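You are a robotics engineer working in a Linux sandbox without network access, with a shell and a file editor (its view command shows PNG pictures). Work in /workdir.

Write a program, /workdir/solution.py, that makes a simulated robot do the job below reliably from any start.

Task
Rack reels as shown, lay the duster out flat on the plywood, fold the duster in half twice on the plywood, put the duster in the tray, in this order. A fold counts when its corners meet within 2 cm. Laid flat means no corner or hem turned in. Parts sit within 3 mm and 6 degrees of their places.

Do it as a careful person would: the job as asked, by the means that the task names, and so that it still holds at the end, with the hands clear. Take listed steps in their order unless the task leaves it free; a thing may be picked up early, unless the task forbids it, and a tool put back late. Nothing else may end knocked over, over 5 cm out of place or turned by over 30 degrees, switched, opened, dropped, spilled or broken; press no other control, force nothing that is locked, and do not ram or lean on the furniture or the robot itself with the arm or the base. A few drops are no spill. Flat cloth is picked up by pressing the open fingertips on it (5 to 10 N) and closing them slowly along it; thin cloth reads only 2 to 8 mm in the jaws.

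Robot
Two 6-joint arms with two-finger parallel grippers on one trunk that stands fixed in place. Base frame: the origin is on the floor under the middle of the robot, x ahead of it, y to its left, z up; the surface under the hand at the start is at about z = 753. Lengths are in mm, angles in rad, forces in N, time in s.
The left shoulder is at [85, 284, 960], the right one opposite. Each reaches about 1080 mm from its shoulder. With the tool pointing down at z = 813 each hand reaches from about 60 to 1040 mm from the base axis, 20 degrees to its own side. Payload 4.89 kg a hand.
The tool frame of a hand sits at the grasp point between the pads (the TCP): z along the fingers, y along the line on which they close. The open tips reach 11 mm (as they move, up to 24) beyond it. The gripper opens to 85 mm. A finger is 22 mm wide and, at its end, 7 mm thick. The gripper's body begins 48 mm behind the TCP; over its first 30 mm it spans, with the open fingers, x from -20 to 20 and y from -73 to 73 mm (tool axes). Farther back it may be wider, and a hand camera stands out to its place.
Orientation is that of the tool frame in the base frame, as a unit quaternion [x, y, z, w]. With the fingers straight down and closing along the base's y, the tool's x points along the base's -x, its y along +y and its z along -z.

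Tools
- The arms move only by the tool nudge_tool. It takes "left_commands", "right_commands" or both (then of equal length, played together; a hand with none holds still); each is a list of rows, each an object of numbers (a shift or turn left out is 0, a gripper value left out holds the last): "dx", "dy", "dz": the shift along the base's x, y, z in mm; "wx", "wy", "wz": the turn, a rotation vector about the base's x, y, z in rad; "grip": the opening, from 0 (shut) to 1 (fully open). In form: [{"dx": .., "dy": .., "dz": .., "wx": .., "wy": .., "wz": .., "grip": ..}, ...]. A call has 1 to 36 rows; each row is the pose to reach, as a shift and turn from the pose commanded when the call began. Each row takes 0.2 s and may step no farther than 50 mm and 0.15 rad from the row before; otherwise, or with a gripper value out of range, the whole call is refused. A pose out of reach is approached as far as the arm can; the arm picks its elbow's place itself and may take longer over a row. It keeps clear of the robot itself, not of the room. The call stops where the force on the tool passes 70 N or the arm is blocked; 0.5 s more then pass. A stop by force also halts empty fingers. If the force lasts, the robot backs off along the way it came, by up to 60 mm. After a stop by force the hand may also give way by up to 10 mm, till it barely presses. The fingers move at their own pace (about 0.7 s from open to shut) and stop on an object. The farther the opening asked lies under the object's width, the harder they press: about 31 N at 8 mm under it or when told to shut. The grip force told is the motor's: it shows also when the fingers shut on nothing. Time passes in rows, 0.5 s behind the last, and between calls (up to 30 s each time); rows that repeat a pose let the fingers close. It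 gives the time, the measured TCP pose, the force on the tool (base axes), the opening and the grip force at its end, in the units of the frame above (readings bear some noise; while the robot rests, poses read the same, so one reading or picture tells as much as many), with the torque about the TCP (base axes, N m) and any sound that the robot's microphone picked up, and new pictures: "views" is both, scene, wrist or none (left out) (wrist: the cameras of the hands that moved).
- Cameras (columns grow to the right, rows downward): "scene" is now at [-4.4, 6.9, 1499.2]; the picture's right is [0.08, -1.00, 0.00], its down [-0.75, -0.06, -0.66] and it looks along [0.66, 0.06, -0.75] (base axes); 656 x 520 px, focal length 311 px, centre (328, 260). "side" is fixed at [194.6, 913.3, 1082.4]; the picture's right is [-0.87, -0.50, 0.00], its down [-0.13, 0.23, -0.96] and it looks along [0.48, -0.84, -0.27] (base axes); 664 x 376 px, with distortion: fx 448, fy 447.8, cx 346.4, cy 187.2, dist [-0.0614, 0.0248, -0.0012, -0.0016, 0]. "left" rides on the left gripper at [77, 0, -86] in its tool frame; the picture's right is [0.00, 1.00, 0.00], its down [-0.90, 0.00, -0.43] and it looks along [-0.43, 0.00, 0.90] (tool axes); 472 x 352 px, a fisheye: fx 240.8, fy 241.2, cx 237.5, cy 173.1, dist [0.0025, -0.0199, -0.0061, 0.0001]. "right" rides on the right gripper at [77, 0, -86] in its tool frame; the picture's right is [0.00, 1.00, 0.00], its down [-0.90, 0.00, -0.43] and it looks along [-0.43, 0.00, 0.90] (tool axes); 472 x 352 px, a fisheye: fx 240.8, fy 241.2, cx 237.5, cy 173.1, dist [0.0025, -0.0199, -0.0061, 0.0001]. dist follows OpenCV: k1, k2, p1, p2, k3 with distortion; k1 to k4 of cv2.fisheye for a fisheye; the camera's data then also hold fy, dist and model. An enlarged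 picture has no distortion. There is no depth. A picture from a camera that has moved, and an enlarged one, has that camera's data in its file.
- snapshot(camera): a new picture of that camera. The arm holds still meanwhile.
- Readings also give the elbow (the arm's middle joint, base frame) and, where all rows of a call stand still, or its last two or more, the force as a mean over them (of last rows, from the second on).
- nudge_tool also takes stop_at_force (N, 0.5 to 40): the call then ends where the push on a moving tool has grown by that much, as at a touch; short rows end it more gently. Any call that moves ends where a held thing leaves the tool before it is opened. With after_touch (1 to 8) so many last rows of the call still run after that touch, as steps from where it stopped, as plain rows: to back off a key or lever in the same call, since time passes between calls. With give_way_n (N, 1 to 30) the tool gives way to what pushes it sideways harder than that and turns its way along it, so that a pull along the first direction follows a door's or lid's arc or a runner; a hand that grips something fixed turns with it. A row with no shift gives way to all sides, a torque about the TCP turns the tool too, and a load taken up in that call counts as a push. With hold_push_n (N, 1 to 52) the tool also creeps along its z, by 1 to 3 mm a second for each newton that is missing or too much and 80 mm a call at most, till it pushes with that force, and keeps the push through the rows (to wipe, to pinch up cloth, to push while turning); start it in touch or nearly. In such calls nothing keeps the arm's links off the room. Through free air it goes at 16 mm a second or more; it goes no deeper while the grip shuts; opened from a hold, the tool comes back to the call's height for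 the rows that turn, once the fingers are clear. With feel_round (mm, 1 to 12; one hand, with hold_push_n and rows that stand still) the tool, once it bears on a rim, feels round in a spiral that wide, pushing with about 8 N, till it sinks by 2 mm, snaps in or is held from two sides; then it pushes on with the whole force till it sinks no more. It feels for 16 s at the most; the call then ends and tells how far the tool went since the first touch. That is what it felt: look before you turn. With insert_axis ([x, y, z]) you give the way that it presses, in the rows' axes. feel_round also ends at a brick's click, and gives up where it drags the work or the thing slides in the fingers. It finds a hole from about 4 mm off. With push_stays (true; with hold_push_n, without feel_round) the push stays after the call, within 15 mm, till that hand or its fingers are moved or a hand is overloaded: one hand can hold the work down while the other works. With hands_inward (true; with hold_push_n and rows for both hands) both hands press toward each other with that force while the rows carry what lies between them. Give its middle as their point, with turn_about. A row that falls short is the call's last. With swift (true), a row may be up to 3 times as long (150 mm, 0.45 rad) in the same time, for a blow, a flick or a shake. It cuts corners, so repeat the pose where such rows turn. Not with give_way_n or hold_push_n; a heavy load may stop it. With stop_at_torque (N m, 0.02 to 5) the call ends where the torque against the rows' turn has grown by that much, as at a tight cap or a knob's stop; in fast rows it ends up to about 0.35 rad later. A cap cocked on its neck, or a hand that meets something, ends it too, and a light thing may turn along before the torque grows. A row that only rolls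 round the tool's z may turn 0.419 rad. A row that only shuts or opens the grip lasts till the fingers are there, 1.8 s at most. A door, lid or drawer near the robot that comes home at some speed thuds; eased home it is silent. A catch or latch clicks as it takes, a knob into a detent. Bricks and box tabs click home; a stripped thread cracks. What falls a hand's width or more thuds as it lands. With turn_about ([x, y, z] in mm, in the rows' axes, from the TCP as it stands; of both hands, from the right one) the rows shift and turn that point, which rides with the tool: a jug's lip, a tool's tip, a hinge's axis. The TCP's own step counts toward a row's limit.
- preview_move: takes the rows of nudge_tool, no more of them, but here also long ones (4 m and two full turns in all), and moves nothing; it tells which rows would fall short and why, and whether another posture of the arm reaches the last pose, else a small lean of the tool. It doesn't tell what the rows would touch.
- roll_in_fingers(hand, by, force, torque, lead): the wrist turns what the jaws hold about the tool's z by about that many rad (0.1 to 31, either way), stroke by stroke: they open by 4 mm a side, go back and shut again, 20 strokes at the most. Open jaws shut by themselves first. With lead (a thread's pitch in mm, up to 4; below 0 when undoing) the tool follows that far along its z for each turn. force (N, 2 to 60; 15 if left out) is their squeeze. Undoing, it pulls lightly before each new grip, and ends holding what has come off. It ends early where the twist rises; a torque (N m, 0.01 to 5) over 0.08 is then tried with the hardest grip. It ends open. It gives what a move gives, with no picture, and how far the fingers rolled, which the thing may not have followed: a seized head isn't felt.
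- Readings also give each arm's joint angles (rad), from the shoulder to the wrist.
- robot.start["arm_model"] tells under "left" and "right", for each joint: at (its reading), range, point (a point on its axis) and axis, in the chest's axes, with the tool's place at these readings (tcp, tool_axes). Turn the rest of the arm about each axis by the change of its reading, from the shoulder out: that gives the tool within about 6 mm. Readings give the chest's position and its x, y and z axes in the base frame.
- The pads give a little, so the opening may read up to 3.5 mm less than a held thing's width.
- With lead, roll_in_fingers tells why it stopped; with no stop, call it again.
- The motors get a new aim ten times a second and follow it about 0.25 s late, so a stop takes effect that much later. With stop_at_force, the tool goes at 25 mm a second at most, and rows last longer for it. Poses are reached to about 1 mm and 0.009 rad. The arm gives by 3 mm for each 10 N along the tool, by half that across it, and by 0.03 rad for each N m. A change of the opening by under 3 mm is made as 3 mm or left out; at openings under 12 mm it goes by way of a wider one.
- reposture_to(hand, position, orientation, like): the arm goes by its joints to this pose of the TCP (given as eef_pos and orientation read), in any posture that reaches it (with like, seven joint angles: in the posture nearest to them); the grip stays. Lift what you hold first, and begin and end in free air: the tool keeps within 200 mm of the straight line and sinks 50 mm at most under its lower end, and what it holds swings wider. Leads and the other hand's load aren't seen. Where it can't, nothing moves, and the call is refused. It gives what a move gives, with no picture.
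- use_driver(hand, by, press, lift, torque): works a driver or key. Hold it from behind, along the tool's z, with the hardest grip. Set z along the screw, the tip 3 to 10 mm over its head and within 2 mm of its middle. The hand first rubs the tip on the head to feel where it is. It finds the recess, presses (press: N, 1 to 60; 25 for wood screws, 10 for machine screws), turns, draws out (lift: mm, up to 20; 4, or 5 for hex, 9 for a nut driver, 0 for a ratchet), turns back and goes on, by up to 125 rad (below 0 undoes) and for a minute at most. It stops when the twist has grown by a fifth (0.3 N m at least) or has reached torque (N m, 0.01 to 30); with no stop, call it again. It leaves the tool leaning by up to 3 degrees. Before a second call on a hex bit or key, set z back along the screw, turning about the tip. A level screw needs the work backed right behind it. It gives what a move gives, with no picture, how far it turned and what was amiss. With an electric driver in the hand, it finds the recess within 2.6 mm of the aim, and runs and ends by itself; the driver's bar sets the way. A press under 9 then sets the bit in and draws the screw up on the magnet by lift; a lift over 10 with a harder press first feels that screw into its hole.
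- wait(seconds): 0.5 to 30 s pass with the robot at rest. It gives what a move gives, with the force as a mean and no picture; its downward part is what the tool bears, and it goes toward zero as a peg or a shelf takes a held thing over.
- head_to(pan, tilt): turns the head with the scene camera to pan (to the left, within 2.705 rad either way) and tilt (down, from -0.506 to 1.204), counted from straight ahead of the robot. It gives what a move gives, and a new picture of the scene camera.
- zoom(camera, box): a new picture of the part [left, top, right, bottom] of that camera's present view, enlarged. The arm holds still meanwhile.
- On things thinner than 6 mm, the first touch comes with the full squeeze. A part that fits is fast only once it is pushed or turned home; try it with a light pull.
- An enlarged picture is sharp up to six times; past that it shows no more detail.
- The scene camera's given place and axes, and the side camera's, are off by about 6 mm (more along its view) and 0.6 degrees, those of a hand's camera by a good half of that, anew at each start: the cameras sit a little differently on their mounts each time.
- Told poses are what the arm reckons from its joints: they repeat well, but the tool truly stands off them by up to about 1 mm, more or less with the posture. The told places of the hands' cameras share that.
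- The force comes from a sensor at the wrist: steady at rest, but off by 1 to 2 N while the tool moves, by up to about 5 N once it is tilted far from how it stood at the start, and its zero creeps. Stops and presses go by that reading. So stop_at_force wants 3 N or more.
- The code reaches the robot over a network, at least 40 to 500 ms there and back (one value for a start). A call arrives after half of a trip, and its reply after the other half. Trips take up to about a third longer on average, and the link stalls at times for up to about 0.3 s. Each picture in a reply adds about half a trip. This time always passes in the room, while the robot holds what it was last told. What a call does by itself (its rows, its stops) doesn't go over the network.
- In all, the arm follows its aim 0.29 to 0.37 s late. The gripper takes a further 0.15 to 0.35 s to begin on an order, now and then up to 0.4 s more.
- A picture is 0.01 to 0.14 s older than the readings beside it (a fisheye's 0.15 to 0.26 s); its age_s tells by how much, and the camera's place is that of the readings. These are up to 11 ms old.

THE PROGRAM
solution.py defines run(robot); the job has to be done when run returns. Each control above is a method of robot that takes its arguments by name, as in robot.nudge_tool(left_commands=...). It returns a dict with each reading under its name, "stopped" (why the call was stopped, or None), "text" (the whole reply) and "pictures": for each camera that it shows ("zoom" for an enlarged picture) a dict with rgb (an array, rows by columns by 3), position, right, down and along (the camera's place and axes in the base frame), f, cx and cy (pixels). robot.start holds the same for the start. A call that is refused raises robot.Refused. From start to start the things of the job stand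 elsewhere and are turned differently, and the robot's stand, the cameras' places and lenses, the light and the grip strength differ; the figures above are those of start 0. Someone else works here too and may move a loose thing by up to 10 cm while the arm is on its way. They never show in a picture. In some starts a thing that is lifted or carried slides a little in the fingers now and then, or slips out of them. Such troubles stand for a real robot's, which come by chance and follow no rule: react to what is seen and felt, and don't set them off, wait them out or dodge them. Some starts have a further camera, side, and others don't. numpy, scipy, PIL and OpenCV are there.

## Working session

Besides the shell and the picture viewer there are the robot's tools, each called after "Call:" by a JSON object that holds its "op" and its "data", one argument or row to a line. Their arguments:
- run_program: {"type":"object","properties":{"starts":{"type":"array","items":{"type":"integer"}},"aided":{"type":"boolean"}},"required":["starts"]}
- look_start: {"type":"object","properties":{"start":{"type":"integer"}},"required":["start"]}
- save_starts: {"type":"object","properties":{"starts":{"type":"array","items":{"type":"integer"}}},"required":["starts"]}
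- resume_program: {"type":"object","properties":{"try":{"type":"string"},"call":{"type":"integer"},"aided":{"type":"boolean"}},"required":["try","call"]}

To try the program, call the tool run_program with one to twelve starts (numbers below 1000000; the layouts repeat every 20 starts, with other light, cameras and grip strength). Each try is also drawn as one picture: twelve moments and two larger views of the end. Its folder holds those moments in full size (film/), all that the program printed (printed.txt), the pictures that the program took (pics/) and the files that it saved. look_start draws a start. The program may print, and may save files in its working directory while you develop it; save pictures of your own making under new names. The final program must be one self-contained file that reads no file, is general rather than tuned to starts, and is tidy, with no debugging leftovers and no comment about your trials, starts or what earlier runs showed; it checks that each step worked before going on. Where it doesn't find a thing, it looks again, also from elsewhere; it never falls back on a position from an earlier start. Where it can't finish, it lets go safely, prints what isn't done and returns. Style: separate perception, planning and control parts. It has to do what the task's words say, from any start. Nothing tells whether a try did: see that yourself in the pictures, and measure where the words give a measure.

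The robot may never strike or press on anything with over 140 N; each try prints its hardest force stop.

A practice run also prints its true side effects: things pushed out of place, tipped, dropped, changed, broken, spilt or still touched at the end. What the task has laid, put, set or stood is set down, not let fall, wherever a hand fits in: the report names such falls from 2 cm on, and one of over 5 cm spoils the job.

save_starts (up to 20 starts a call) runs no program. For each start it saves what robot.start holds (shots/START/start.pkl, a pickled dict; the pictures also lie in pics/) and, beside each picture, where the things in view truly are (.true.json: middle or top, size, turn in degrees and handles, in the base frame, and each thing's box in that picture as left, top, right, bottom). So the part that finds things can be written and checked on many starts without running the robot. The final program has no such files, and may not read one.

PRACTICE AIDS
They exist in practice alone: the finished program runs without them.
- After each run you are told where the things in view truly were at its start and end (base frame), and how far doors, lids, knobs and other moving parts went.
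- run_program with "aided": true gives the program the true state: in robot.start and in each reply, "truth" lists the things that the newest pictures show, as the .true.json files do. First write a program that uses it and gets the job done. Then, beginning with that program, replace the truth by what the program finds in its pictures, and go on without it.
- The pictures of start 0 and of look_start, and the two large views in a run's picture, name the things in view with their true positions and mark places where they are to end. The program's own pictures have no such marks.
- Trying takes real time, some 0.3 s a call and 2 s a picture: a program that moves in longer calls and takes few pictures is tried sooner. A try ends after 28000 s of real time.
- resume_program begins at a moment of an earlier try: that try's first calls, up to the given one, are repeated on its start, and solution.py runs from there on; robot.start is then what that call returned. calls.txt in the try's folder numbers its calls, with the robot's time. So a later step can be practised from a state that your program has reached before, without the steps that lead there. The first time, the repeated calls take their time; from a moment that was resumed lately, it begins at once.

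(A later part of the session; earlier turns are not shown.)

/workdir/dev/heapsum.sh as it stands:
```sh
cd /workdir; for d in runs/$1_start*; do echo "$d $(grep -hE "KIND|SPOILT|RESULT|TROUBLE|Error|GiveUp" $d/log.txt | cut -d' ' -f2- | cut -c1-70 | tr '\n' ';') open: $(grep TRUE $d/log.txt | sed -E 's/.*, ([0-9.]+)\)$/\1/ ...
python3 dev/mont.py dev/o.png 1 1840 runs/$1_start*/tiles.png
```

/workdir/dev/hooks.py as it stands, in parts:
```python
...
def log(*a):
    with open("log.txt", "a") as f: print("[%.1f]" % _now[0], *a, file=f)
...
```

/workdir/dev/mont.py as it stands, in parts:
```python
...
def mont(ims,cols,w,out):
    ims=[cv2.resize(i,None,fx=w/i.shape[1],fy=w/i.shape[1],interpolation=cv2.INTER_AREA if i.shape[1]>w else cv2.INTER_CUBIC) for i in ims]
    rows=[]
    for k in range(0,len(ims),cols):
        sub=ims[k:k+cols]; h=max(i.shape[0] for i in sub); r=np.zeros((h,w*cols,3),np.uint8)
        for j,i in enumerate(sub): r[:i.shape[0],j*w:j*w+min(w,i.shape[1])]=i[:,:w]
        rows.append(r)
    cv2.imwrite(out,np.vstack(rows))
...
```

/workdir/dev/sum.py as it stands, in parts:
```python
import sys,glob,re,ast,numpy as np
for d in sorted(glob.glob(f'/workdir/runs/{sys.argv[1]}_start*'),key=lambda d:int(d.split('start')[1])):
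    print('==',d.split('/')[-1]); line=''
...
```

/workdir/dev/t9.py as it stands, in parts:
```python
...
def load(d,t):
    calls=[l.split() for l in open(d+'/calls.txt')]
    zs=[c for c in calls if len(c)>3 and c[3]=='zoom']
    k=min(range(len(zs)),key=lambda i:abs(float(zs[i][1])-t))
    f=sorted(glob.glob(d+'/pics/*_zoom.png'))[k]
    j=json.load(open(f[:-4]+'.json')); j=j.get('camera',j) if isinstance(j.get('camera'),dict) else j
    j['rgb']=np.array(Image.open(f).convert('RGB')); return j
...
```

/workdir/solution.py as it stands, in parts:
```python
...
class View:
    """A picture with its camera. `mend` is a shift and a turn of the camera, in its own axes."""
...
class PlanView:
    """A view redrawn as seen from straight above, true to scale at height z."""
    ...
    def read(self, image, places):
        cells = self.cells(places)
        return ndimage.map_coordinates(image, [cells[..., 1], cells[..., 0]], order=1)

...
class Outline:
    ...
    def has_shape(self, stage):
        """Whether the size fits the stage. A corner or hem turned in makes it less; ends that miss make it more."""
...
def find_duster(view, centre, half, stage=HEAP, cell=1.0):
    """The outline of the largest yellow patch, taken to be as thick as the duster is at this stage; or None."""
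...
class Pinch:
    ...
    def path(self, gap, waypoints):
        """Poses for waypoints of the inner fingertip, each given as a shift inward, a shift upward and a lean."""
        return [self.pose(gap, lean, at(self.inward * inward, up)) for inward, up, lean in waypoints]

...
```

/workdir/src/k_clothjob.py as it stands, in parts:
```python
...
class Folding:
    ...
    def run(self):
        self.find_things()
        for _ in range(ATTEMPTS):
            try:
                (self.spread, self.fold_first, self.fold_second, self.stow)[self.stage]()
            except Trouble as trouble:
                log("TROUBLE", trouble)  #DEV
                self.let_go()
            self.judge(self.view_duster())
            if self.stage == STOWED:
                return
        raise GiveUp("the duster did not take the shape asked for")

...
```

Call:
{"op": "run_program", "data": {
  "starts": [110,111,112,113,114,115,116,117,118,119],
  "aided": false
}}

```text
start 110: the program ran to its end; ended at 491 s after 215 calls; force stops 0; side effects: none; picture: runs/048_start110/film.png
truly, at the start (base frame, mm): reel rack middle [863.0, 461.0, 795.0], turned -88.0 degrees; large red reel middle [715.0, 450.0, 762.0], turned 114.0 degrees; large green reel middle [730.0, 363.0, 762.0], turned -81.0 degrees; large blue reel middle [708.0, 530.0, 762.0], turned -90.0 degrees; medium red reel middle [640.0, 325.0, 762.0], turned 98.0 degrees; medium green reel middle [629.0, 515.0, 762.0], turned -86.0 degrees; medium blue reel middle [596.0, 403.0, 762.0], turned -126.0 degrees; small red reel middle [561.0, 504.0, 762.0], turned -135.0 degrees; small green reel middle [715.0, 596.0, 762.0], turned 148.0 degrees; small blue reel middle [506.0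, 349.0, 762.0], turned -164.0 degrees; duster middle [697.0, 126.0, 770.0], its own corners [[642.0, 155.0, 756.0], [659.0, 43.0, 756.0], [787.0, 7.0, 756.0], [703.0, 269.0, 757.0]], 39% lying open; plywood top [705.0, 90.0, 753.0], turned -90.0 degrees; tray top [628.0, -252.0, 754.0], turned -90.0 degrees; tray middle [628.0, -252.0, 765.0], turned -90.0 degrees
truly, at the end (base frame, mm): reel rack middle [863.0, 461.0, 795.0], turned -88.0 degrees; large red reel middle [860.0, 538.0, 771.0], turned 91.0 degrees; large green reel middle [863.0, 462.0, 771.0], turned -88.0 degrees; large blue reel middle [865.0, 385.0, 771.0], turned -89.0 degrees; medium red reel middle [861.0, 537.0, 795.0], turned 91.0 degrees; medium green reel middle [864.0, 462.0, 795.0], turned -89.0 degrees; medium blue reel middle [865.0, 385.0, 795.0], turned -89.0 degrees; small red reel middle [861.0, 537.0, 819.0], turned -179.0 degrees; small green reel middle [864.0, 462.0, 819.0], turned -179.0 degrees; small blue reel middle [865.0, 386.0, 819.0], turned -179.0 degrees; duster middle [622.0, -253.0, 766.0], its own corners [[544.0, -321.0, 777.0], [545.0, -327.0, 759.0], [550.0, -334.0, 765.0], [546.0, -333.0, 773.0]], 26% lying open; plywood top [705.0, 90.0, 753.0], turned -90.0 degrees; tray top [628.0, -252.0, 754.0], turned -90.0 degrees; tray middle [628.0, -252.0, 765.0], turned -90.0 degrees
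The reels are racked, and the duster lies folded in the tray.

start 111: the program ran to its end; ended at 407 s after 180 calls; force stops 0; side effects: none; picture: runs/048_start111/film.png
truly, at the start (base frame, mm): reel rack middle [840.0, 302.0, 795.0], turned -104.0 degrees; large red reel middle [716.0, 294.0, 762.0], turned -59.0 degrees; large green reel middle [698.0, 204.0, 762.0], turned -101.0 degrees; large blue reel middle [719.0, 400.0, 762.0], turned 87.0 degrees; medium red reel middle [588.0, 212.0, 762.0], turned 64.0 degrees; medium green reel middle [592.0, 369.0, 762.0], turned 22.0 degrees; medium blue reel middle [624.0, 284.0, 762.0], turned -102.0 degrees; small red reel middle [523.0, 380.0, 762.0], turned -33.0 degrees; small green reel middle [651.0, 442.0, 762.0], turned 111.0 degrees; small blue reel middle [543.0, 287.0, 762.0], turned 58.0 degrees; duster middle [727.0, -50.0, 770.0], its own corners [[702.0, 0.0, 756.0], [670.0, -106.0, 758.0], [752.0, -187.0, 759.0], [799.0, 80.0, 757.0]], 39% lying open; plywood top [705.0, -60.0, 753.0], turned -90.0 degrees; tray top [628.0, -402.0, 754.0], turned -90.0 degrees; tray middle [628.0, -402.0, 765.0], turned -90.0 degrees
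truly, at the end (base frame, mm): reel rack middle [840.0, 302.0, 795.0], turned -104.0 degrees; large red reel middle [858.0, 375.0, 771.0], turned -14.0 degrees; large green reel middle [840.0, 303.0, 771.0], turned -104.0 degrees; large blue reel middle [822.0, 228.0, 771.0], turned 76.0 degrees; medium red reel middle [858.0, 376.0, 795.0], turned 76.0 degrees; medium green reel middle [840.0, 303.0, 795.0], turned -14.0 degrees; medium blue reel middle [822.0, 229.0, 795.0], turned -104.0 degrees; small red reel middle [858.0, 376.0, 819.0], turned -14.0 degrees; small green reel middle [840.0, 302.0, 819.0], turned 75.0 degrees; small blue reel middle [822.0, 229.0, 819.0], turned 76.0 degrees; duster middle [626.0, -401.0, 766.0], its own corners [[549.0, -471.0, 775.0], [548.0, -471.0, 757.0], [552.0, -481.0, 763.0], [553.0, -483.0, 768.0]], 26% lying open; plywood top [705.0, -60.0, 753.0], turned -90.0 degrees; tray top [628.0, -402.0, 754.0], turned -90.0 degrees; tray middle [628.0, -402.0, 765.0], turned -90.0 degrees
The reels are racked, and the duster lies folded in the tray.

start 112: the program ran to its end; ended at 385 s after 192 calls; force stops 0; side effects: none; picture: runs/048_start112/film.png
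truly, at the start (base frame, mm): reel rack middle [643.0, 253.0, 795.0], turned -92.0 degrees; large red reel middle [551.0, 244.0, 762.0], turned -79.0 degrees; large green reel middle [559.0, 163.0, 762.0], turned -95.0 degrees; large blue reel middle [494.0, 352.0, 762.0], turned -114.0 degrees; medium red reel middle [492.0, 152.0, 762.0], turned -90.0 degrees; medium green reel middle [742.0, 199.0, 762.0], turned 57.0 degrees; medium blue reel middle [442.0, 248.0, 762.0], turned 4.0 degrees; small red reel middle [363.0, 376.0, 762.0], turned -143.0 degrees; small green reel middle [372.0, 192.0, 762.0], turned -158.0 degrees; small blue reel middle [379.0, 278.0, 762.0], turned 115.0 degrees; duster middle [617.0, -72.0, 771.0], its own corners [[564.0, -53.0, 756.0], [607.0, -153.0, 758.0], [725.0, -149.0, 758.0], [580.0, 63.0, 757.0]], 37% lying open; plywood top [555.0, -110.0, 753.0], turned -90.0 degrees; tray top [478.0, -452.0, 754.0], turned -90.0 degrees
truly, at the end (base frame, mm): reel rack middle [643.0, 253.0, 795.0], turned -92.0 degrees; large red reel middle [646.0, 329.0, 771.0], turned -92.0 degrees; large green reel middle [643.0, 253.0, 771.0], turned -92.0 degrees; large blue reel middle [640.0, 177.0, 771.0], turned -93.0 degrees; medium red reel middle [646.0, 329.0, 795.0], turned -92.0 degrees; medium green reel middle [643.0, 253.0, 795.0], turned -3.0 degrees; medium blue reel middle [641.0, 178.0, 795.0], turned -2.0 degrees; small red reel middle [646.0, 329.0, 819.0], turned 178.0 degrees; small green reel middle [643.0, 253.0, 819.0], turned 178.0 degrees; small blue reel middle [641.0, 177.0, 819.0], turned 88.0 degrees; duster middle [468.0, -451.0, 766.0], its own corners [[395.0, -526.0, 778.0], [393.0, -524.0, 759.0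], [398.0, -532.0, 763.0], [398.0, -537.0, 772.0]], 26% lying open; plywood top [555.0, -110.0, 753.0], turned -90.0 degrees; tray top [478.0, -452.0, 754.0], turned -90.0 degrees; tray middle [478.0, -452.0, 765.0], turned -90.0 degrees; plug middle [616.0, -595.0, 768.0], turned 67.0 degrees; wire coil middle [678.0, -598.0, 800.0], turned -83.0 degrees
The reels are racked, and the duster lies folded in the tray.

start 113: the program ran to its end; ended at 387 s after 182 calls; force stops 0; side effects: none; picture: runs/048_start113/film.png
truly, at the start (base frame, mm): reel rack middle [804.0, 438.0, 795.0], turned -90.0 degrees; large red reel middle [624.0, 399.0, 762.0], turned 102.0 degrees; large green reel middle [531.0, 352.0, 762.0], turned -171.0 degrees; large blue reel middle [712.0, 412.0, 762.0], turned -160.0 degrees; medium red reel middle [544.0, 585.0, 762.0], turned 88.0 degrees; medium green reel middle [551.0, 512.0, 762.0], turned 55.0 degrees; medium blue reel middle [884.0, 401.0, 762.0], turned -116.0 degrees; small red reel middle [693.0, 570.0, 762.0], turned 137.0 degrees; small green reel middle [556.0, 434.0, 762.0], turned -77.0 degrees; small blue reel middle [698.0, 322.0, 762.0], turned 85.0 degrees; duster middle [778.0, 54.0, 771.0], its own corners [[737.0, 102.0, 756.0], [729.0, -10.0, 756.0], [833.0, -74.0, 757.0], [814.0, 189.0, 757.0]], 37% lying open; plywood top [705.0, 90.0, 753.0], turned -90.0 degrees; tray top [624.0, -263.0, 754.0], turned -90.0 degrees; tray middle [624.0, -263.0, 765.0], turned -90.0 degrees
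truly, at the end (base frame, mm): reel rack middle [804.0, 438.0, 795.0], turned -90.0 degrees; large red reel middle [804.0, 514.0, 771.0], turned 90.0 degrees; large green reel middle [804.0, 438.0, 771.0], turned 180.0 degrees; large blue reel middle [804.0, 362.0, 771.0], turned 179.0 degrees; medium red reel middle [805.0, 514.0, 795.0], turned 89.0 degrees; medium green reel middle [805.0, 438.0, 795.0], turned 90.0 degrees; medium blue reel middle [805.0, 362.0, 795.0], turned -91.0 degrees; small red reel middle [805.0, 514.0, 819.0], turned 179.0 degrees; small green reel middle [805.0, 438.0, 819.0], turned -90.0 degrees; small blue reel middle [805.0, 362.0, 819.0], turned 90.0 degrees; duster middle [619.0, -263.0, 766.0], its own corners [[545.0, -333.0, 777.0], [543.0, -336.0, 757.0], [548.0, -347.0, 763.0], [547.0, -346.0, 772.0]], 26% lying open; plywood top [705.0, 90.0, 753.0], turned -90.0 degrees; tray top [624.0, -263.0, 754.0], turned -90.0 degrees; tray middle [624.0, -263.0, 765.0], turned -90.0 degrees
The reels are racked, and the duster lies folded in the tray.

start 114: the program ran to its end; ended at 386 s after 175 calls; force stops 0; side effects: none; picture: runs/048_start114/film.png
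truly, at the start (base frame, mm): reel rack middle [826.0, 459.0, 795.0], turned -100.0 degrees; large red reel middle [666.0, 438.0, 762.0], turned -87.0 degrees; large green reel middle [698.0, 357.0, 762.0], turned -75.0 degrees; large blue reel middle [718.0, 519.0, 762.0], turned -155.0 degrees; medium red reel middle [575.0, 397.0, 762.0], turned -139.0 degrees; medium green reel middle [495.0, 508.0, 762.0], turned 120.0 degrees; medium blue reel middle [572.0, 506.0, 762.0], turned -89.0 degrees; small red reel middle [588.0, 581.0, 762.0], turned 26.0 degrees; small green reel middle [681.0, 604.0, 762.0], turned 141.0 degrees; small blue reel middle [483.0, 384.0, 762.0], turned 151.0 degrees; duster middle [667.0, 120.0, 771.0], its own corners [[624.0, 152.0, 756.0], [636.0, 44.0, 756.0], [753.0, 13.0, 757.0], [655.0, 258.0, 757.0]], 36% lying open; plywood top [655.0, 90.0, 753.0], turned -90.0 degrees; tray top [567.0, -266.0, 754.0], turned -91.0 degrees; tray middle [567.0, -266.0, 765.0], turned -91.0 degrees
truly, at the end (base frame, mm): reel rack middle [826.0, 459.0, 795.0], turned -100.0 degrees; large red reel middle [839.0, 534.0, 771.0], turned -99.0 degrees; large green reel middle [827.0, 459.0, 771.0], turned -100.0 degrees; large blue reel middle [813.0, 384.0, 771.0], turned 170.0 degrees; medium red reel middle [839.0, 534.0, 795.0], turned -99.0 degrees; medium green reel middle [827.0, 459.0, 795.0], turned 80.0 degrees; medium blue reel middle [814.0, 384.0, 795.0], turned -100.0 degrees; small red reel middle [839.0, 533.0, 819.0], turned -10.0 degrees; small green reel middle [827.0, 459.0, 819.0], turned 170.0 degrees; small blue reel middle [814.0, 384.0, 819.0], turned 171.0 degrees; duster middle [562.0, -263.0, 766.0], its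 own corners [[486.0, -335.0, 776.0], [485.0, -335.0, 759.0], [491.0, -343.0, 764.0], [489.0, -345.0, 772.0]], 26% lying open; plywood top [655.0, 90.0, 753.0], turned -90.0 degrees; tray top [567.0, -266.0, 754.0], turned -91.0 degrees; tray middle [567.0, -266.0, 765.0], turned -91.0 degrees; plug middle [716.0, -395.0, 768.0], turned 67.0 degrees; relay middle [736.0, -514.0, 767.0], turned 0.0 degrees
The reels are racked, and the duster lies folded in the tray.

start 115: the program ran to its end; ended at 331 s after 169 calls; force stops 0; side effects: none; picture: runs/048_start115/film.png
truly, at the start (base frame, mm): reel rack middle [863.0, 323.0, 795.0], turned 85.0 degrees; large red reel middle [685.0, 343.0, 762.0], turned -86.0 degrees; large green reel middle [757.0, 299.0, 762.0], turned -92.0 degrees; large blue reel middle [763.0, 394.0, 762.0], turned -98.0 degrees; medium red reel middle [589.0, 258.0, 762.0], turned -91.0 degrees; medium green reel middle [615.0, 425.0, 762.0], turned -97.0 degrees; medium blue reel middle [733.0, 484.0, 762.0], turned 30.0 degrees; small red reel middle [526.0, 468.0, 762.0], turned -5.0 degrees; small green reel middle [571.0, 358.0, 762.0], turned -5.0 degrees; small blue reel middle [517.0, 257.0, 762.0], turned -120.0 degrees; duster middle [696.0, 4.0, 773.0], its own corners [[638.0, 37.0, 756.0], [669.0, -71.0, 756.0], [788.0, -90.0, 756.0], [646.0, 118.0, 756.0]], 33% lying open; plywood top [705.0, -10.0, 753.0], turned -90.0 degrees; tray top [611.0, -356.0, 754.0], turned -89.0 degrees; tray middle [611.0, -356.0, 765.0], turned -89.0 degrees
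truly, at the end (base frame, mm): reel rack middle [863.0, 323.0, 795.0], turned 85.0 degrees; large red reel middle [857.0, 247.0, 771.0], turned -94.0 degrees; large green reel middle [863.0, 322.0, 771.0], turned -95.0 degrees; large blue reel middle [869.0, 399.0, 771.0], turned -95.0 degrees; medium red reel middle [857.0, 247.0, 795.0], turned -95.0 degrees; medium green reel middle [864.0, 323.0, 795.0], turned -95.0 degrees; medium blue reel middle [870.0, 399.0, 795.0], turned -5.0 degrees; small red reel middle [857.0, 247.0, 819.0], turned -5.0 degrees; small green reel middle [864.0, 323.0, 819.0], turned -5.0 degrees; small blue reel middle [869.0, 399.0, 819.0], turned -95.0 degrees; duster middle [603.0, -353.0, 766.0], its own corners [[532.0, -428.0, 775.0], [533.0, -429.0, 757.0], [535.0, -440.0, 762.0], [533.0, -439.0, 767.0]], 27% lying open; plywood top [705.0, -10.0, 753.0], turned -90.0 degrees; tray top [611.0, -356.0, 754.0], turned -89.0 degrees; tray middle [611.0, -356.0, 765.0], turned -89.0 degrees; plug middle [766.0, -495.0, 768.0], turned 67.0 degrees
The reels are racked, and the duster lies folded in the tray.

start 116: the program ran to its end; ended at 401 s after 178 calls; force stops 0; side effects: none; picture: runs/048_start116/film.png
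truly, at the start (base frame, mm): reel rack middle [694.0, 244.0, 795.0], turned -91.0 degrees; large red reel middle [576.0, 286.0, 762.0], turned -9.0 degrees; large green reel middle [555.0, 159.0, 762.0], turned -86.0 degrees; large blue reel middle [593.0, 368.0, 762.0], turned 79.0 degrees; medium red reel middle [467.0, 299.0, 762.0], turned -166.0 degrees; medium green reel middle [797.0, 330.0, 762.0], turned -14.0 degrees; medium blue reel middle [788.0, 199.0, 762.0], turned -75.0 degrees; small red reel middle [519.0, 386.0, 762.0], turned -13.0 degrees; small green reel middle [427.0, 237.0, 762.0], turned 101.0 degrees; small blue reel middle [445.0, 144.0, 762.0], turned 46.0 degrees; duster middle [624.0, -72.0, 771.0], its own corners [[602.0, -22.0, 756.0], [556.0, -119.0, 756.0], [641.0, -203.0, 757.0], [672.0, 53.0, 757.0]], 35% lying open; plywood top [605.0, -110.0, 753.0], turned -90.0 degrees; tray top [528.0, -452.0, 754.0], turned -90.0 degrees; tray middle [528.0, -452.0, 765.0], turned -90.0 degrees; leaflet middle [949.0, 145.0, 883.0], turned -90.0 degrees; shard middle [758.0, -476.0, 757.0], turned 147.0 degrees
truly, at the end (base frame, mm): reel rack middle [694.0, 244.0, 795.0], turned -91.0 degrees; large red reel middle [696.0, 320.0, 771.0], turned -1.0 degrees; large green reel middle [694.0, 244.0, 771.0], turned -91.0 degrees; large blue reel middle [693.0, 167.0, 771.0], turned 89.0 degrees; medium red reel middle [696.0, 319.0, 795.0], turned 179.0 degrees; medium green reel middle [695.0, 243.0, 795.0], turned -1.0 degrees; medium blue reel middle [693.0, 168.0, 795.0], turned -91.0 degrees; small red reel middle [696.0, 320.0, 819.0], turned -1.0 degrees; small green reel middle [695.0, 243.0, 819.0], turned 90.0 degrees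; small blue reel middle [693.0, 168.0, 819.0], turned 88.0 degrees; duster middle [528.0, -449.0, 766.0], its own corners [[454.0, -524.0, 774.0], [454.0, -522.0, 758.0], [463.0, -536.0, 762.0], [455.0, -532.0, 767.0]], 27% lying open; plywood top [605.0, -110.0, 753.0], turned -90.0 degrees; tray top [528.0, -452.0, 754.0], turned -90.0 degrees; tray middle [528.0, -452.0, 765.0], turned -90.0 degrees; plug middle [666.0, -595.0, 768.0], turned 67.0 degrees; wire coil middle [728.0, -598.0, 800.0], turned -83.0 degrees
The reels are racked, and the duster lies folded in the tray.

start 117: the program ran to its end; ended at 389 s after 200 calls; force stops 0; side effects: none; picture: runs/048_start117/film.png
truly, at the start (base frame, mm): reel rack middle [837.0, 322.0, 795.0], turned 109.0 degrees; large red reel middle [720.0, 301.0, 762.0], turned -97.0 degrees; large green reel middle [508.0, 197.0, 762.0], turned -84.0 degrees; large blue reel middle [708.0, 380.0, 762.0], turned -90.0 degrees; medium red reel middle [610.0, 301.0, 762.0], turned -64.0 degrees; medium green reel middle [564.0, 420.0, 762.0], turned 102.0 degrees; medium blue reel middle [646.0, 226.0, 762.0], turned 2.0 degrees; small red reel middle [533.0, 307.0, 762.0], turned 29.0 degrees; small green reel middle [635.0, 410.0, 762.0], turned 102.0 degrees; small blue reel middle [584.0, 168.0, 762.0], turned -114.0 degrees; duster middle [682.0, -31.0, 770.0], its own corners [[636.0, 3.0, 756.0], [642.0, -105.0, 756.0], [764.0, -141.0, 758.0], [687.0, 111.0, 757.0]], 37% lying open; plywood top [705.0, -60.0, 753.0], turned -90.0 degrees; tray top [616.0, -411.0, 754.0], turned -92.0 degrees; tray middle [616.0, -411.0, 765.0], turned -92.0 degrees
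truly, at the end (base frame, mm): reel rack middle [837.0, 322.0, 795.0], turned 109.0 degrees; large red reel middle [862.0, 250.0, 771.0], turned -71.0 degrees; large green reel middle [837.0, 322.0, 771.0], turned -71.0 degrees; large blue reel middle [811.0, 394.0, 771.0], turned -71.0 degrees; medium red reel middle [862.0, 250.0, 795.0], turned -71.0 degrees; medium green reel middle [837.0, 322.0, 795.0], turned 110.0 degrees; medium blue reel middle [811.0, 394.0, 795.0], turned 19.0 degrees; small red reel middle [862.0, 250.0, 819.0], turned 19.0 degrees; small green reel middle [838.0, 323.0, 819.0], turned 109.0 degrees; small blue reel middle [811.0, 394.0, 819.0], turned -71.0 degrees; duster middle [616.0, -410.0, 765.0], its own corners [[537.0, -474.0, 777.0], [535.0, -478.0, 757.0], [538.0, -489.0, 762.0], [537.0, -487.0, 768.0]], 26% lying open; plywood top [705.0, -60.0, 753.0], turned -90.0 degrees; tray top [616.0, -411.0, 754.0], turned -92.0 degrees; tray middle [616.0, -411.0, 765.0], turned -92.0 degrees
The reels are racked, and the duster lies folded in the tray.

start 118: the program ran to its end; ended at 411 s after 181 calls; force stops 0; side effects: none; picture: runs/048_start118/film.png
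truly, at the start (base frame, mm): reel rack middle [784.0, 310.0, 795.0], turned -97.0 degrees; large red reel middle [597.0, 285.0, 762.0], turned -98.0 degrees; large green reel middle [684.0, 222.0, 762.0], turned -94.0 degrees; large blue reel middle [682.0, 379.0, 762.0], turned 51.0 degrees; medium red reel middle [515.0, 208.0, 762.0], turned -160.0 degrees; medium green reel middle [573.0, 384.0, 762.0], turned -75.0 degrees; medium blue reel middle [499.0, 295.0, 762.0], turned -135.0 degrees; small red reel middle [461.0, 414.0, 762.0], turned -177.0 degrees; small green reel middle [431.0, 301.0, 762.0], turned -174.0 degrees; small blue reel middle [429.0, 217.0, 762.0], turned 140.0 degrees; duster middle [651.0, -37.0, 771.0], its own corners [[628.0, 6.0, 756.0], [593.0, -92.0, 756.0], [674.0, -173.0, 756.0], [709.0, 91.0, 757.0]], 37% lying open; plywood top [605.0, -60.0, 753.0], turned -90.0 degrees; tray top [528.0, -402.0, 754.0], turned -90.0 degrees; tray middle [528.0, -402.0, 765.0], turned -90.0 degrees
truly, at the end (base frame, mm): reel rack middle [784.0, 310.0, 795.0], turned -97.0 degrees; large red reel middle [793.0, 386.0, 771.0], turned -97.0 degrees; large green reel middle [784.0, 310.0, 771.0], turned -97.0 degrees; large blue reel middle [775.0, 235.0, 771.0], turned 84.0 degrees; medium red reel middle [794.0, 385.0, 795.0], turned 174.0 degrees; medium green reel middle [785.0, 310.0, 795.0], turned -96.0 degrees; medium blue reel middle [776.0, 235.0, 795.0], turned -97.0 degrees; small red reel middle [793.0, 385.0, 819.0], turned 174.0 degrees; small green reel middle [785.0, 310.0, 819.0], turned 174.0 degrees; small blue reel middle [776.0, 235.0, 819.0], turned 173.0 degrees; duster middle [530.0, -405.0, 766.0], its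 own corners [[450.0, -473.0, 776.0], [459.0, -482.0, 757.0], [463.0, -485.0, 763.0], [454.0, -484.0, 774.0]], 27% lying open; plywood top [605.0, -60.0, 753.0], turned -90.0 degrees; tray top [528.0, -402.0, 754.0], turned -90.0 degrees; tray middle [528.0, -402.0, 765.0], turned -90.0 degrees; plug middle [666.0, -545.0, 768.0], turned 67.0 degrees; wire coil middle [728.0, -548.0, 800.0], turned -83.0 degrees
The reels are racked, and the duster lies folded in the tray.

start 119: the program ran to its end; ended at 338 s after 180 calls; force stops 0; side effects: none; picture: runs/048_start119/film.png
truly, at the start (base frame, mm): reel rack middle [755.0, 395.0, 795.0], turned -90.0 degrees; large red reel middle [841.0, 418.0, 762.0], turned -98.0 degrees; large green reel middle [610.0, 336.0, 762.0], turned -98.0 degrees; large blue reel middle [563.0, 465.0, 762.0], turned -85.0 degrees; medium red reel middle [481.0, 275.0, 762.0], turned 120.0 degrees; medium green reel middle [462.0, 403.0, 762.0], turned -61.0 degrees; medium blue reel middle [647.0, 456.0, 762.0], turned -38.0 degrees; small red reel middle [707.0, 546.0, 762.0], turned -112.0 degrees; small green reel middle [488.0, 339.0, 762.0], turned 97.0 degrees; small blue reel middle [458.0, 519.0, 762.0], turned -146.0 degrees; duster middle [719.0, 60.0, 773.0], its own corners [[660.0, 93.0, 756.0], [690.0, -15.0, 756.0], [820.0, -32.0, 758.0], [664.0, 177.0, 756.0]], 33% lying open; plywood top [655.0, 40.0, 753.0], turned -90.0 degrees; tray top [561.0, -308.0, 754.0], turned -89.0 degrees; leaflet middle [998.0, 300.0, 883.0], turned -87.0 degrees; tray middle [561.0, -308.0, 765.0], turned -89.0 degrees
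truly, at the end (base frame, mm): reel rack middle [755.0, 395.0, 795.0], turned -90.0 degrees; large red reel middle [755.0, 470.0, 771.0], turned -180.0 degrees; large green reel middle [756.0, 395.0, 771.0], turned -90.0 degrees; large blue reel middle [756.0, 319.0, 771.0], turned -90.0 degrees; medium red reel middle [756.0, 471.0, 795.0], turned 90.0 degrees; medium green reel middle [756.0, 395.0, 795.0], turned 0.0 degrees; medium blue reel middle [756.0, 319.0, 795.0], turned 0.0 degrees; small red reel middle [756.0, 471.0, 819.0], turned -90.0 degrees; small green reel middle [756.0, 395.0, 819.0], turned 90.0 degrees; small blue reel middle [756.0, 318.0, 819.0], turned -180.0 degrees; duster middle [558.0, -305.0, 767.0], its own corners [[489.0, -382.0, 776.0], [491.0, -381.0, 757.0], [490.0, -388.0, 763.0], [492.0, -393.0, 770.0]], 26% lying open; plywood top [655.0, 40.0, 753.0], turned -90.0 degrees; tray top [561.0, -308.0, 754.0], turned -89.0 degrees; tray middle [561.0, -308.0, 765.0], turned -89.0 degrees; plug middle [716.0, -445.0, 768.0], turned 67.0 degrees; relay middle [736.0, -564.0, 767.0], turned 0.0 degrees
The reels are racked, and the duster lies folded in the tray.
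```

```bash
cd /workdir; ls runs/048_start110 runs/048_start110/pics | head -80; head -5 runs/048_start110/calls.txt; cat dev/mont.py; python3 - <<'E'
import numpy as np
C={110:[[544,-321],[545,-327],[550,-334],[546,-333]],111:[[549,-471],[548,-471],[552,-481],[553,-483]],112:[[395,-526],[393,-524],[398,-532],[398,-537]],113:[[545,-333],[543,-336],[548,-347],[547,-346]],114:[[486,-335],[485,-335],[491,-343],[489,-345]],115:[[532,-428],[533,-429],[535,-440],[533,-439]],116:[[454,-524],[454,-522],[463,-536],[455,-532]],117:[[537,-474],[535,-478],[538,-489],[537,-487]],118:[[450,-473],[459,-482],[463,-485],[454,-484]],119:[[489,-382],[491,-381],[490,-388],[492,-393]]}
for k,c in C.items():
    c=np.array(c); print(k,round(max(np.hypot(*(a-b)) for a in c for b in c),1))
E
```

```text
runs/048_start110:
calls.txt
film
film.png
pics
printed.txt
solution.py

runs/048_start110/pics:
000_left.json
000_left.png
000_right.json
000_right.png
000_scene.json
000_scene.png
000_side.json
000_side.png
003_zoom.json
003_zoom.png
006_zoom.json
006_zoom.png
009_zoom.json
009_zoom.png
011_zoom.json
011_zoom.png
014_zoom.json
014_zoom.png
018_zoom.json
018_zoom.png
024_zoom.json
024_zoom.png
031_zoom.json
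031_zoom.png
034_zoom.json
034_zoom.png
040_zoom.json
040_zoom.png
047_zoom.json
047_zoom.png
049_zoom.json
049_zoom.png
059_zoom.json
059_zoom.png
062_zoom.json
062_zoom.png
068_zoom.json
068_zoom.png
074_zoom.json
074_zoom.png
077_zoom.json
077_zoom.png
087_zoom.json
087_zoom.png
089_zoom.json
089_zoom.png
103_zoom.json
103_zoom.png
106_zoom.json
106_zoom.png
115_zoom.json
115_zoom.png
118_zoom.json
118_zoom.png
123_zoom.json
123_zoom.png
129_zoom.json
129_zoom.png
131_zoom.json
131_zoom.png
137_zoom.json
137_zoom.png
143_zoom.json
143_zoom.png
145_zoom.json
145_zoom.png
151_zoom.json
151_zoom.png
156_zoom.json
156_zoom.png
159_zoom.json
1 3.0 s nudge_tool
2 4.6 s nudge_tool
3 5.0 s zoom
4 11.3 s nudge_tool
5 11.7 s zoom
"""mont.py out cols tilewidth file[:x0,y0,x1,y1] ..."""
import sys,cv2,numpy as np
def mont(ims,cols,w,out):
    ims=[cv2.resize(i,None,fx=w/i.shape[1],fy=w/i.shape[1],interpolation=cv2.INTER_AREA if i.shape[1]>w else cv2.INTER_CUBIC) for i in ims]
    rows=[]
    for k in range(0,len(ims),cols):
        sub=ims[k:k+cols]; h=max(i.shape[0] for i in sub); r=np.zeros((h,w*cols,3),np.uint8)
        for j,i in enumerate(sub): r[:i.shape[0],j*w:j*w+min(w,i.shape[1])]=i[:,:w]
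        rows.append(r)
    cv2.imwrite(out,np.vstack(rows))
if __name__=='__main__':
    ims=[]
    for a in sys.argv[4:]:
        f,_,c=a.partition(':'); im=cv2.imread(f)
        if c: x0,y0,x1,y1=map(int,c.split(',')); im=im[y0:y1,x0:x1]
        ims.append(im)
    mont(ims,int(sys.argv[2]),int(sys.argv[3]),sys.argv[1])
110 14.3
111 13.0
112 13.9
113 14.3
114 10.8
115 12.4
116 16.6
117 15.0
118 17.7
119 12.0
```

```bash
cd /workdir && cat > dev/stages.py <<'E'
import sys,glob,json,cv2,numpy as np
sys.path.insert(0,'/workdir'); sys.path.insert(0,'/workdir/dev')
import solution as S
from mont import mont
def view(f):
    j=json.load(open(f[:-3]+'json')); j['rgb']=cv2.imread(f)[...,::-1]
    return S.View(j)
rows=[]
for d in sorted(glob.glob(f'runs/{sys.argv[1]}_start*')):
    Z=sorted(glob.glob(d+'/pics/*_zoom.png'))
    if not Z: continue
    pick=[Z[-5],Z[-4],Z[-3],Z[-1]]; t=[]
    for st,f in enumerate(pick,1):
        v=view(f); c=v.position[:2]+[100,0]
        o=S.find_duster(v,c,330,st)
        if o is None: t.append(np.zeros((230,230,3),np.uint8)); continue
        half=190 if st<3 else 125
        p=S.PlanView(v,o.middle,half,753+(5,5,11,22,22)[st],0.5)
        im=np.clip(p.rgb,0,255).astype(np.uint8)[...,::-1].copy()
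        cv2.line(im,(20,im.shape[0]-15),(60,im.shape[0]-15),(255,0,255),6)
        im=cv2.resize(im,(230,230),interpolation=cv2.INTER_AREA)
        cv2.putText(im,d.split('start')[1]+(' ok' if o.has_shape(st) else ' ??'),(4,14),0,0.5,(255,255,255),2); t.append(im)
    rows+=t
mont(rows,8,230,'dev/o.png')
E
python3 dev/stages.py 048; head -c 600 runs/048_start110/pics/159_zoom.json
```

```text
{"position": [430.3, 350.1, 980.3], "right": [0.0017, 1.0, -0.0007], "down": [0.9021, -0.0012, 0.4316], "along": [0.4316, -0.0014, -0.9021], "f": 258.4, "cx": 235.8, "cy": 320.5, "age_s": 0.182}
```

View /workdir/dev/o.png

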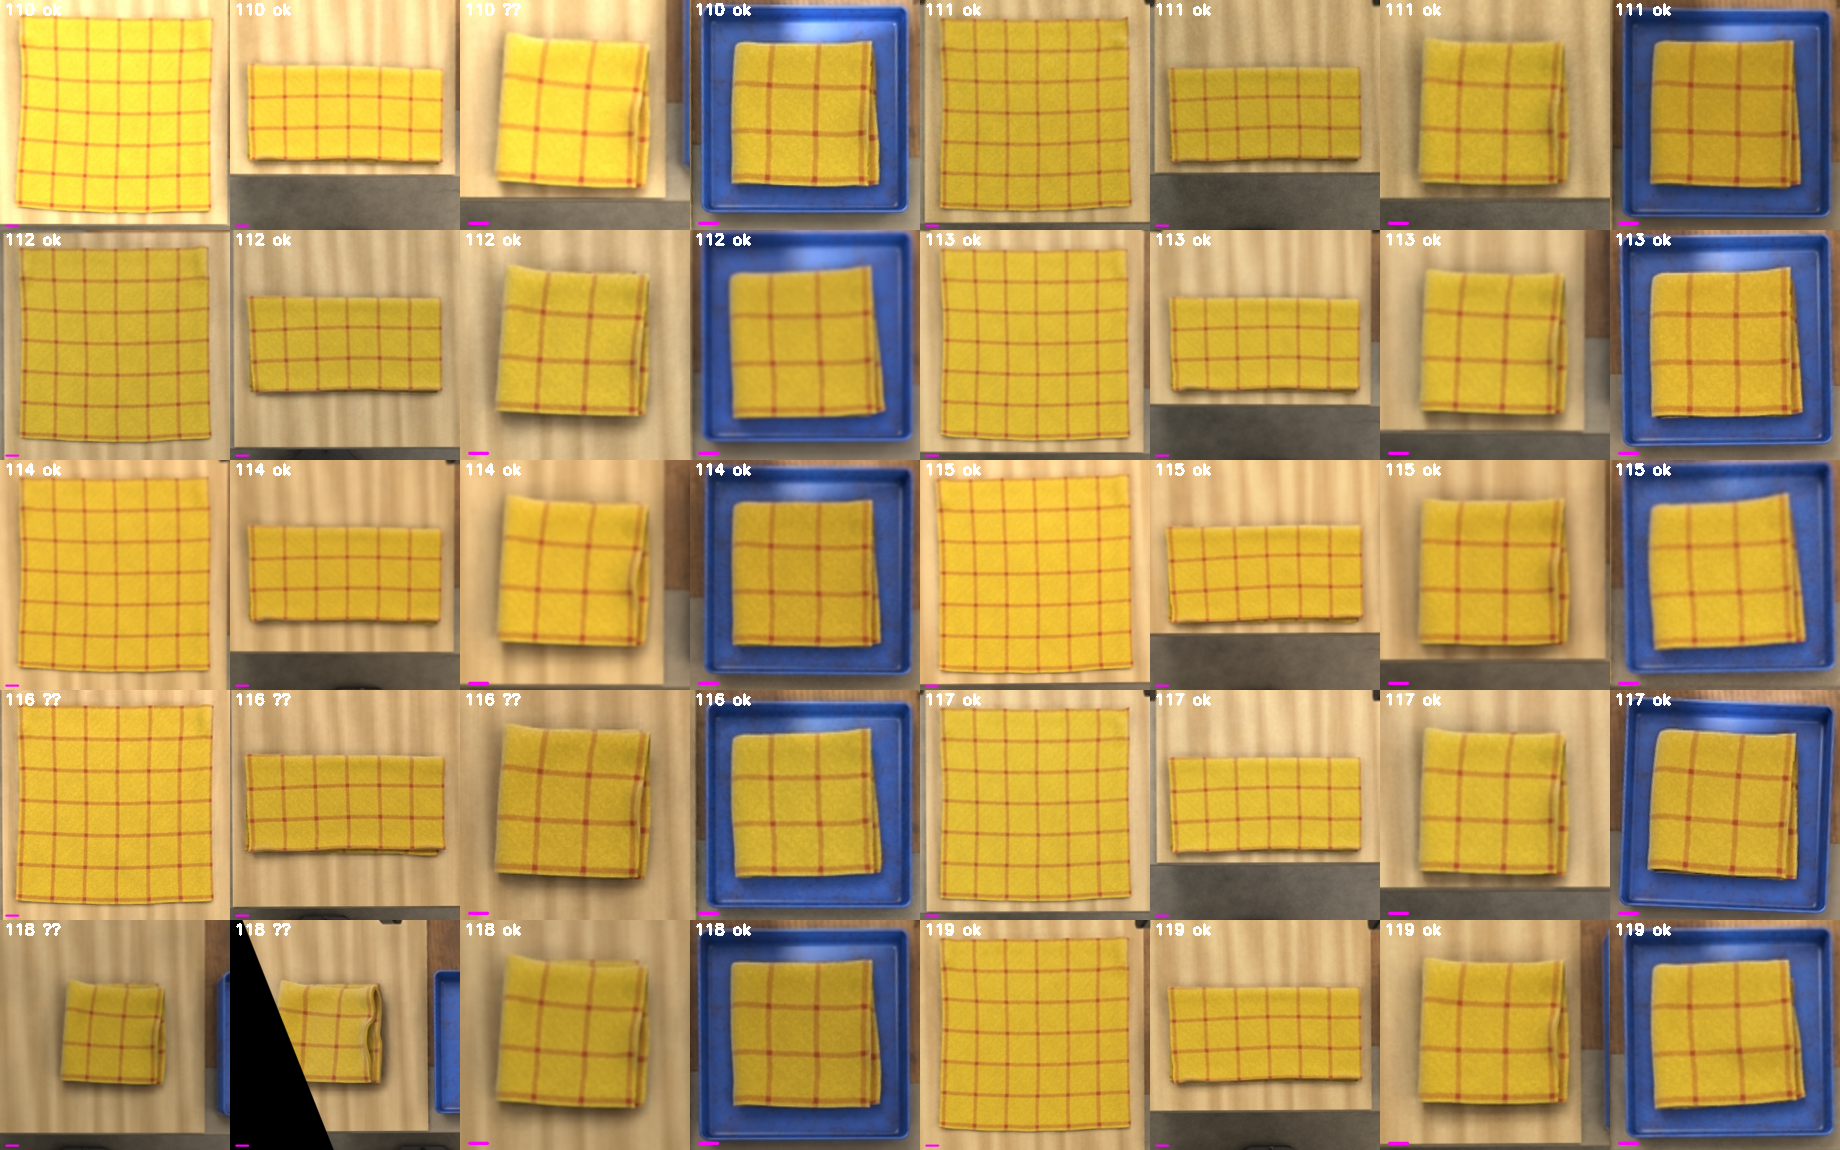

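```bash
cd /workdir && for s in 110 111 112 113 114 115 116 117 118 119; do echo "$s: $(ls runs/048_start$s/pics/*_zoom.png | wc -l) zooms: $(ls runs/048_start$s/pics/ | grep png | grep -v ^000 | cut -c1-3 | tr '\n' ' ')"; done; python3 dev/mont.py dev/o.png 10 184 $(ls runs/048_start110/pics/*_zoom.png | sed -n 6,45p)
```

```text
110: 48 zooms: 003 006 009 011 014 018 024 031 034 040 047 049 059 062 068 074 077 087 089 103 106 115 118 123 129 131 137 143 145 151 156 159 164 170 172 178 183 186 191 197 199 201 203 205 217 228 239 241 243 250 255 
111: 42 zooms: 003 006 008 011 014 017 024 030 033 040 046 049 056 062 065 071 077 079 086 092 094 100 106 109 115 120 123 128 134 136 144 147 152 158 160 163 165 167 178 188 198 201 203 212 216 
112: 44 zooms: 003 006 008 011 013 016 026 029 039 042 048 054 057 063 069 071 077 084 086 092 098 100 106 112 114 121 126 129 134 140 142 148 154 156 162 167 169 172 174 176 188 199 210 212 214 222 226 
113: 42 zooms: 003 006 008 011 013 017 026 029 035 042 044 051 057 060 066 072 074 081 087 089 095 102 104 110 116 118 124 130 132 138 143 145 151 157 159 161 163 165 177 189 201 203 205 212 216 
114: 42 zooms: 003 007 010 013 015 018 021 024 030 037 039 046 052 055 061 067 070 076 082 084 090 097 099 105 111 113 119 125 127 133 139 141 147 152 154 157 159 161 172 182 192 195 197 206 210 
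115: 40 zooms: 003 006 008 011 013 016 022 028 031 037 043 046 052 058 061 067 073 075 082 088 090 096 102 104 110 116 118 124 130 132 138 144 146 148 150 152 163 173 184 186 188 195 199 
116: 43 zooms: 003 006 009 012 015 017 020 023 026 032 039 041 048 054 057 063 069 071 077 083 086 092 098 100 106 112 114 120 126 128 134 139 141 147 153 155 157 159 161 173 184 195 197 199 207 211 
117: 46 zooms: 003 006 008 011 013 016 022 028 031 037 044 046 053 059 062 072 075 081 087 089 095 101 104 112 115 121 126 129 134 140 142 148 154 156 165 167 173 178 180 183 185 187 198 209 219 221 223 231 235 
118: 42 zooms: 003 006 008 011 014 017 023 030 032 039 046 048 055 061 064 070 076 079 085 091 093 099 105 108 114 119 122 128 133 136 141 147 149 152 154 156 167 177 188 190 192 202 204 212 217 
119: 42 zooms: 003 006 008 011 013 016 022 028 030 037 043 045 052 059 061 068 074 076 083 089 091 097 103 106 112 117 120 125 131 133 141 144 149 155 157 159 161 163 174 184 195 197 199 208 212 
```

View /workdir/dev/o.png

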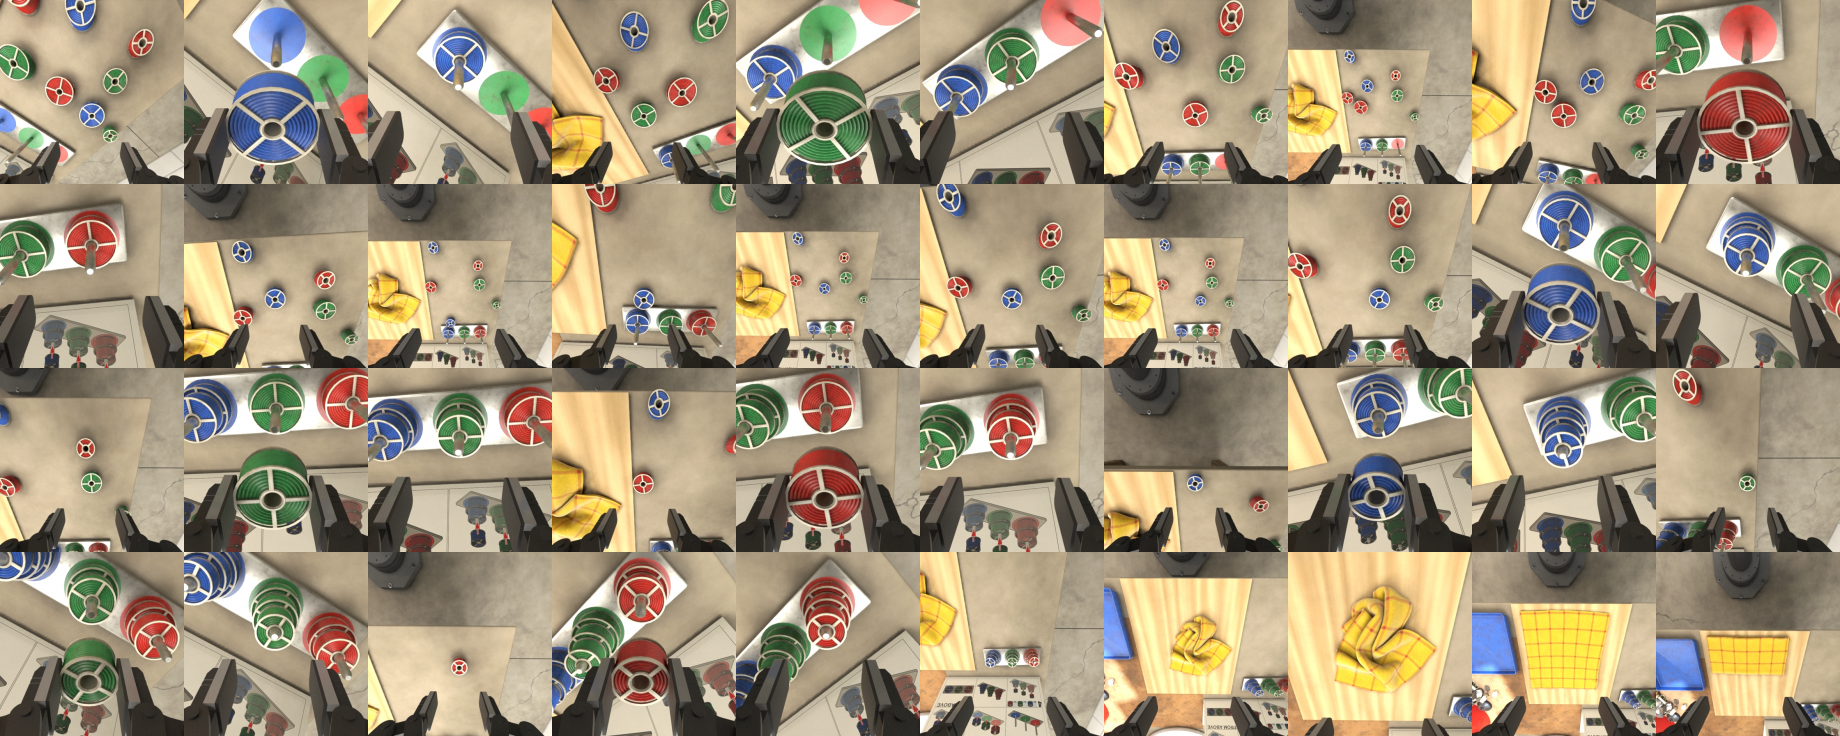

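```bash
cd /workdir && python3 - <<'E'
for p in ('src/j_reeljob.py','src/k_clothjob.py'):
    s=open(p).read()
    a='''                log("TROUBLE", trouble)  #DEV\n'''
    assert s.count(a)==1
    s=s.replace(a,a+'''                print(f"Setback: {trouble}.")\n''')
    open(p,'w').write(s)
E
dev/build.sh final && cp solution.py dev/final_v2.py && diff dev/final_v1.py dev/final_v2.py
```

```text
1500 solution.py
1066a1067
>                 print(f"Setback: {trouble}.")
1297a1299
>                 print(f"Setback: {trouble}.")
```

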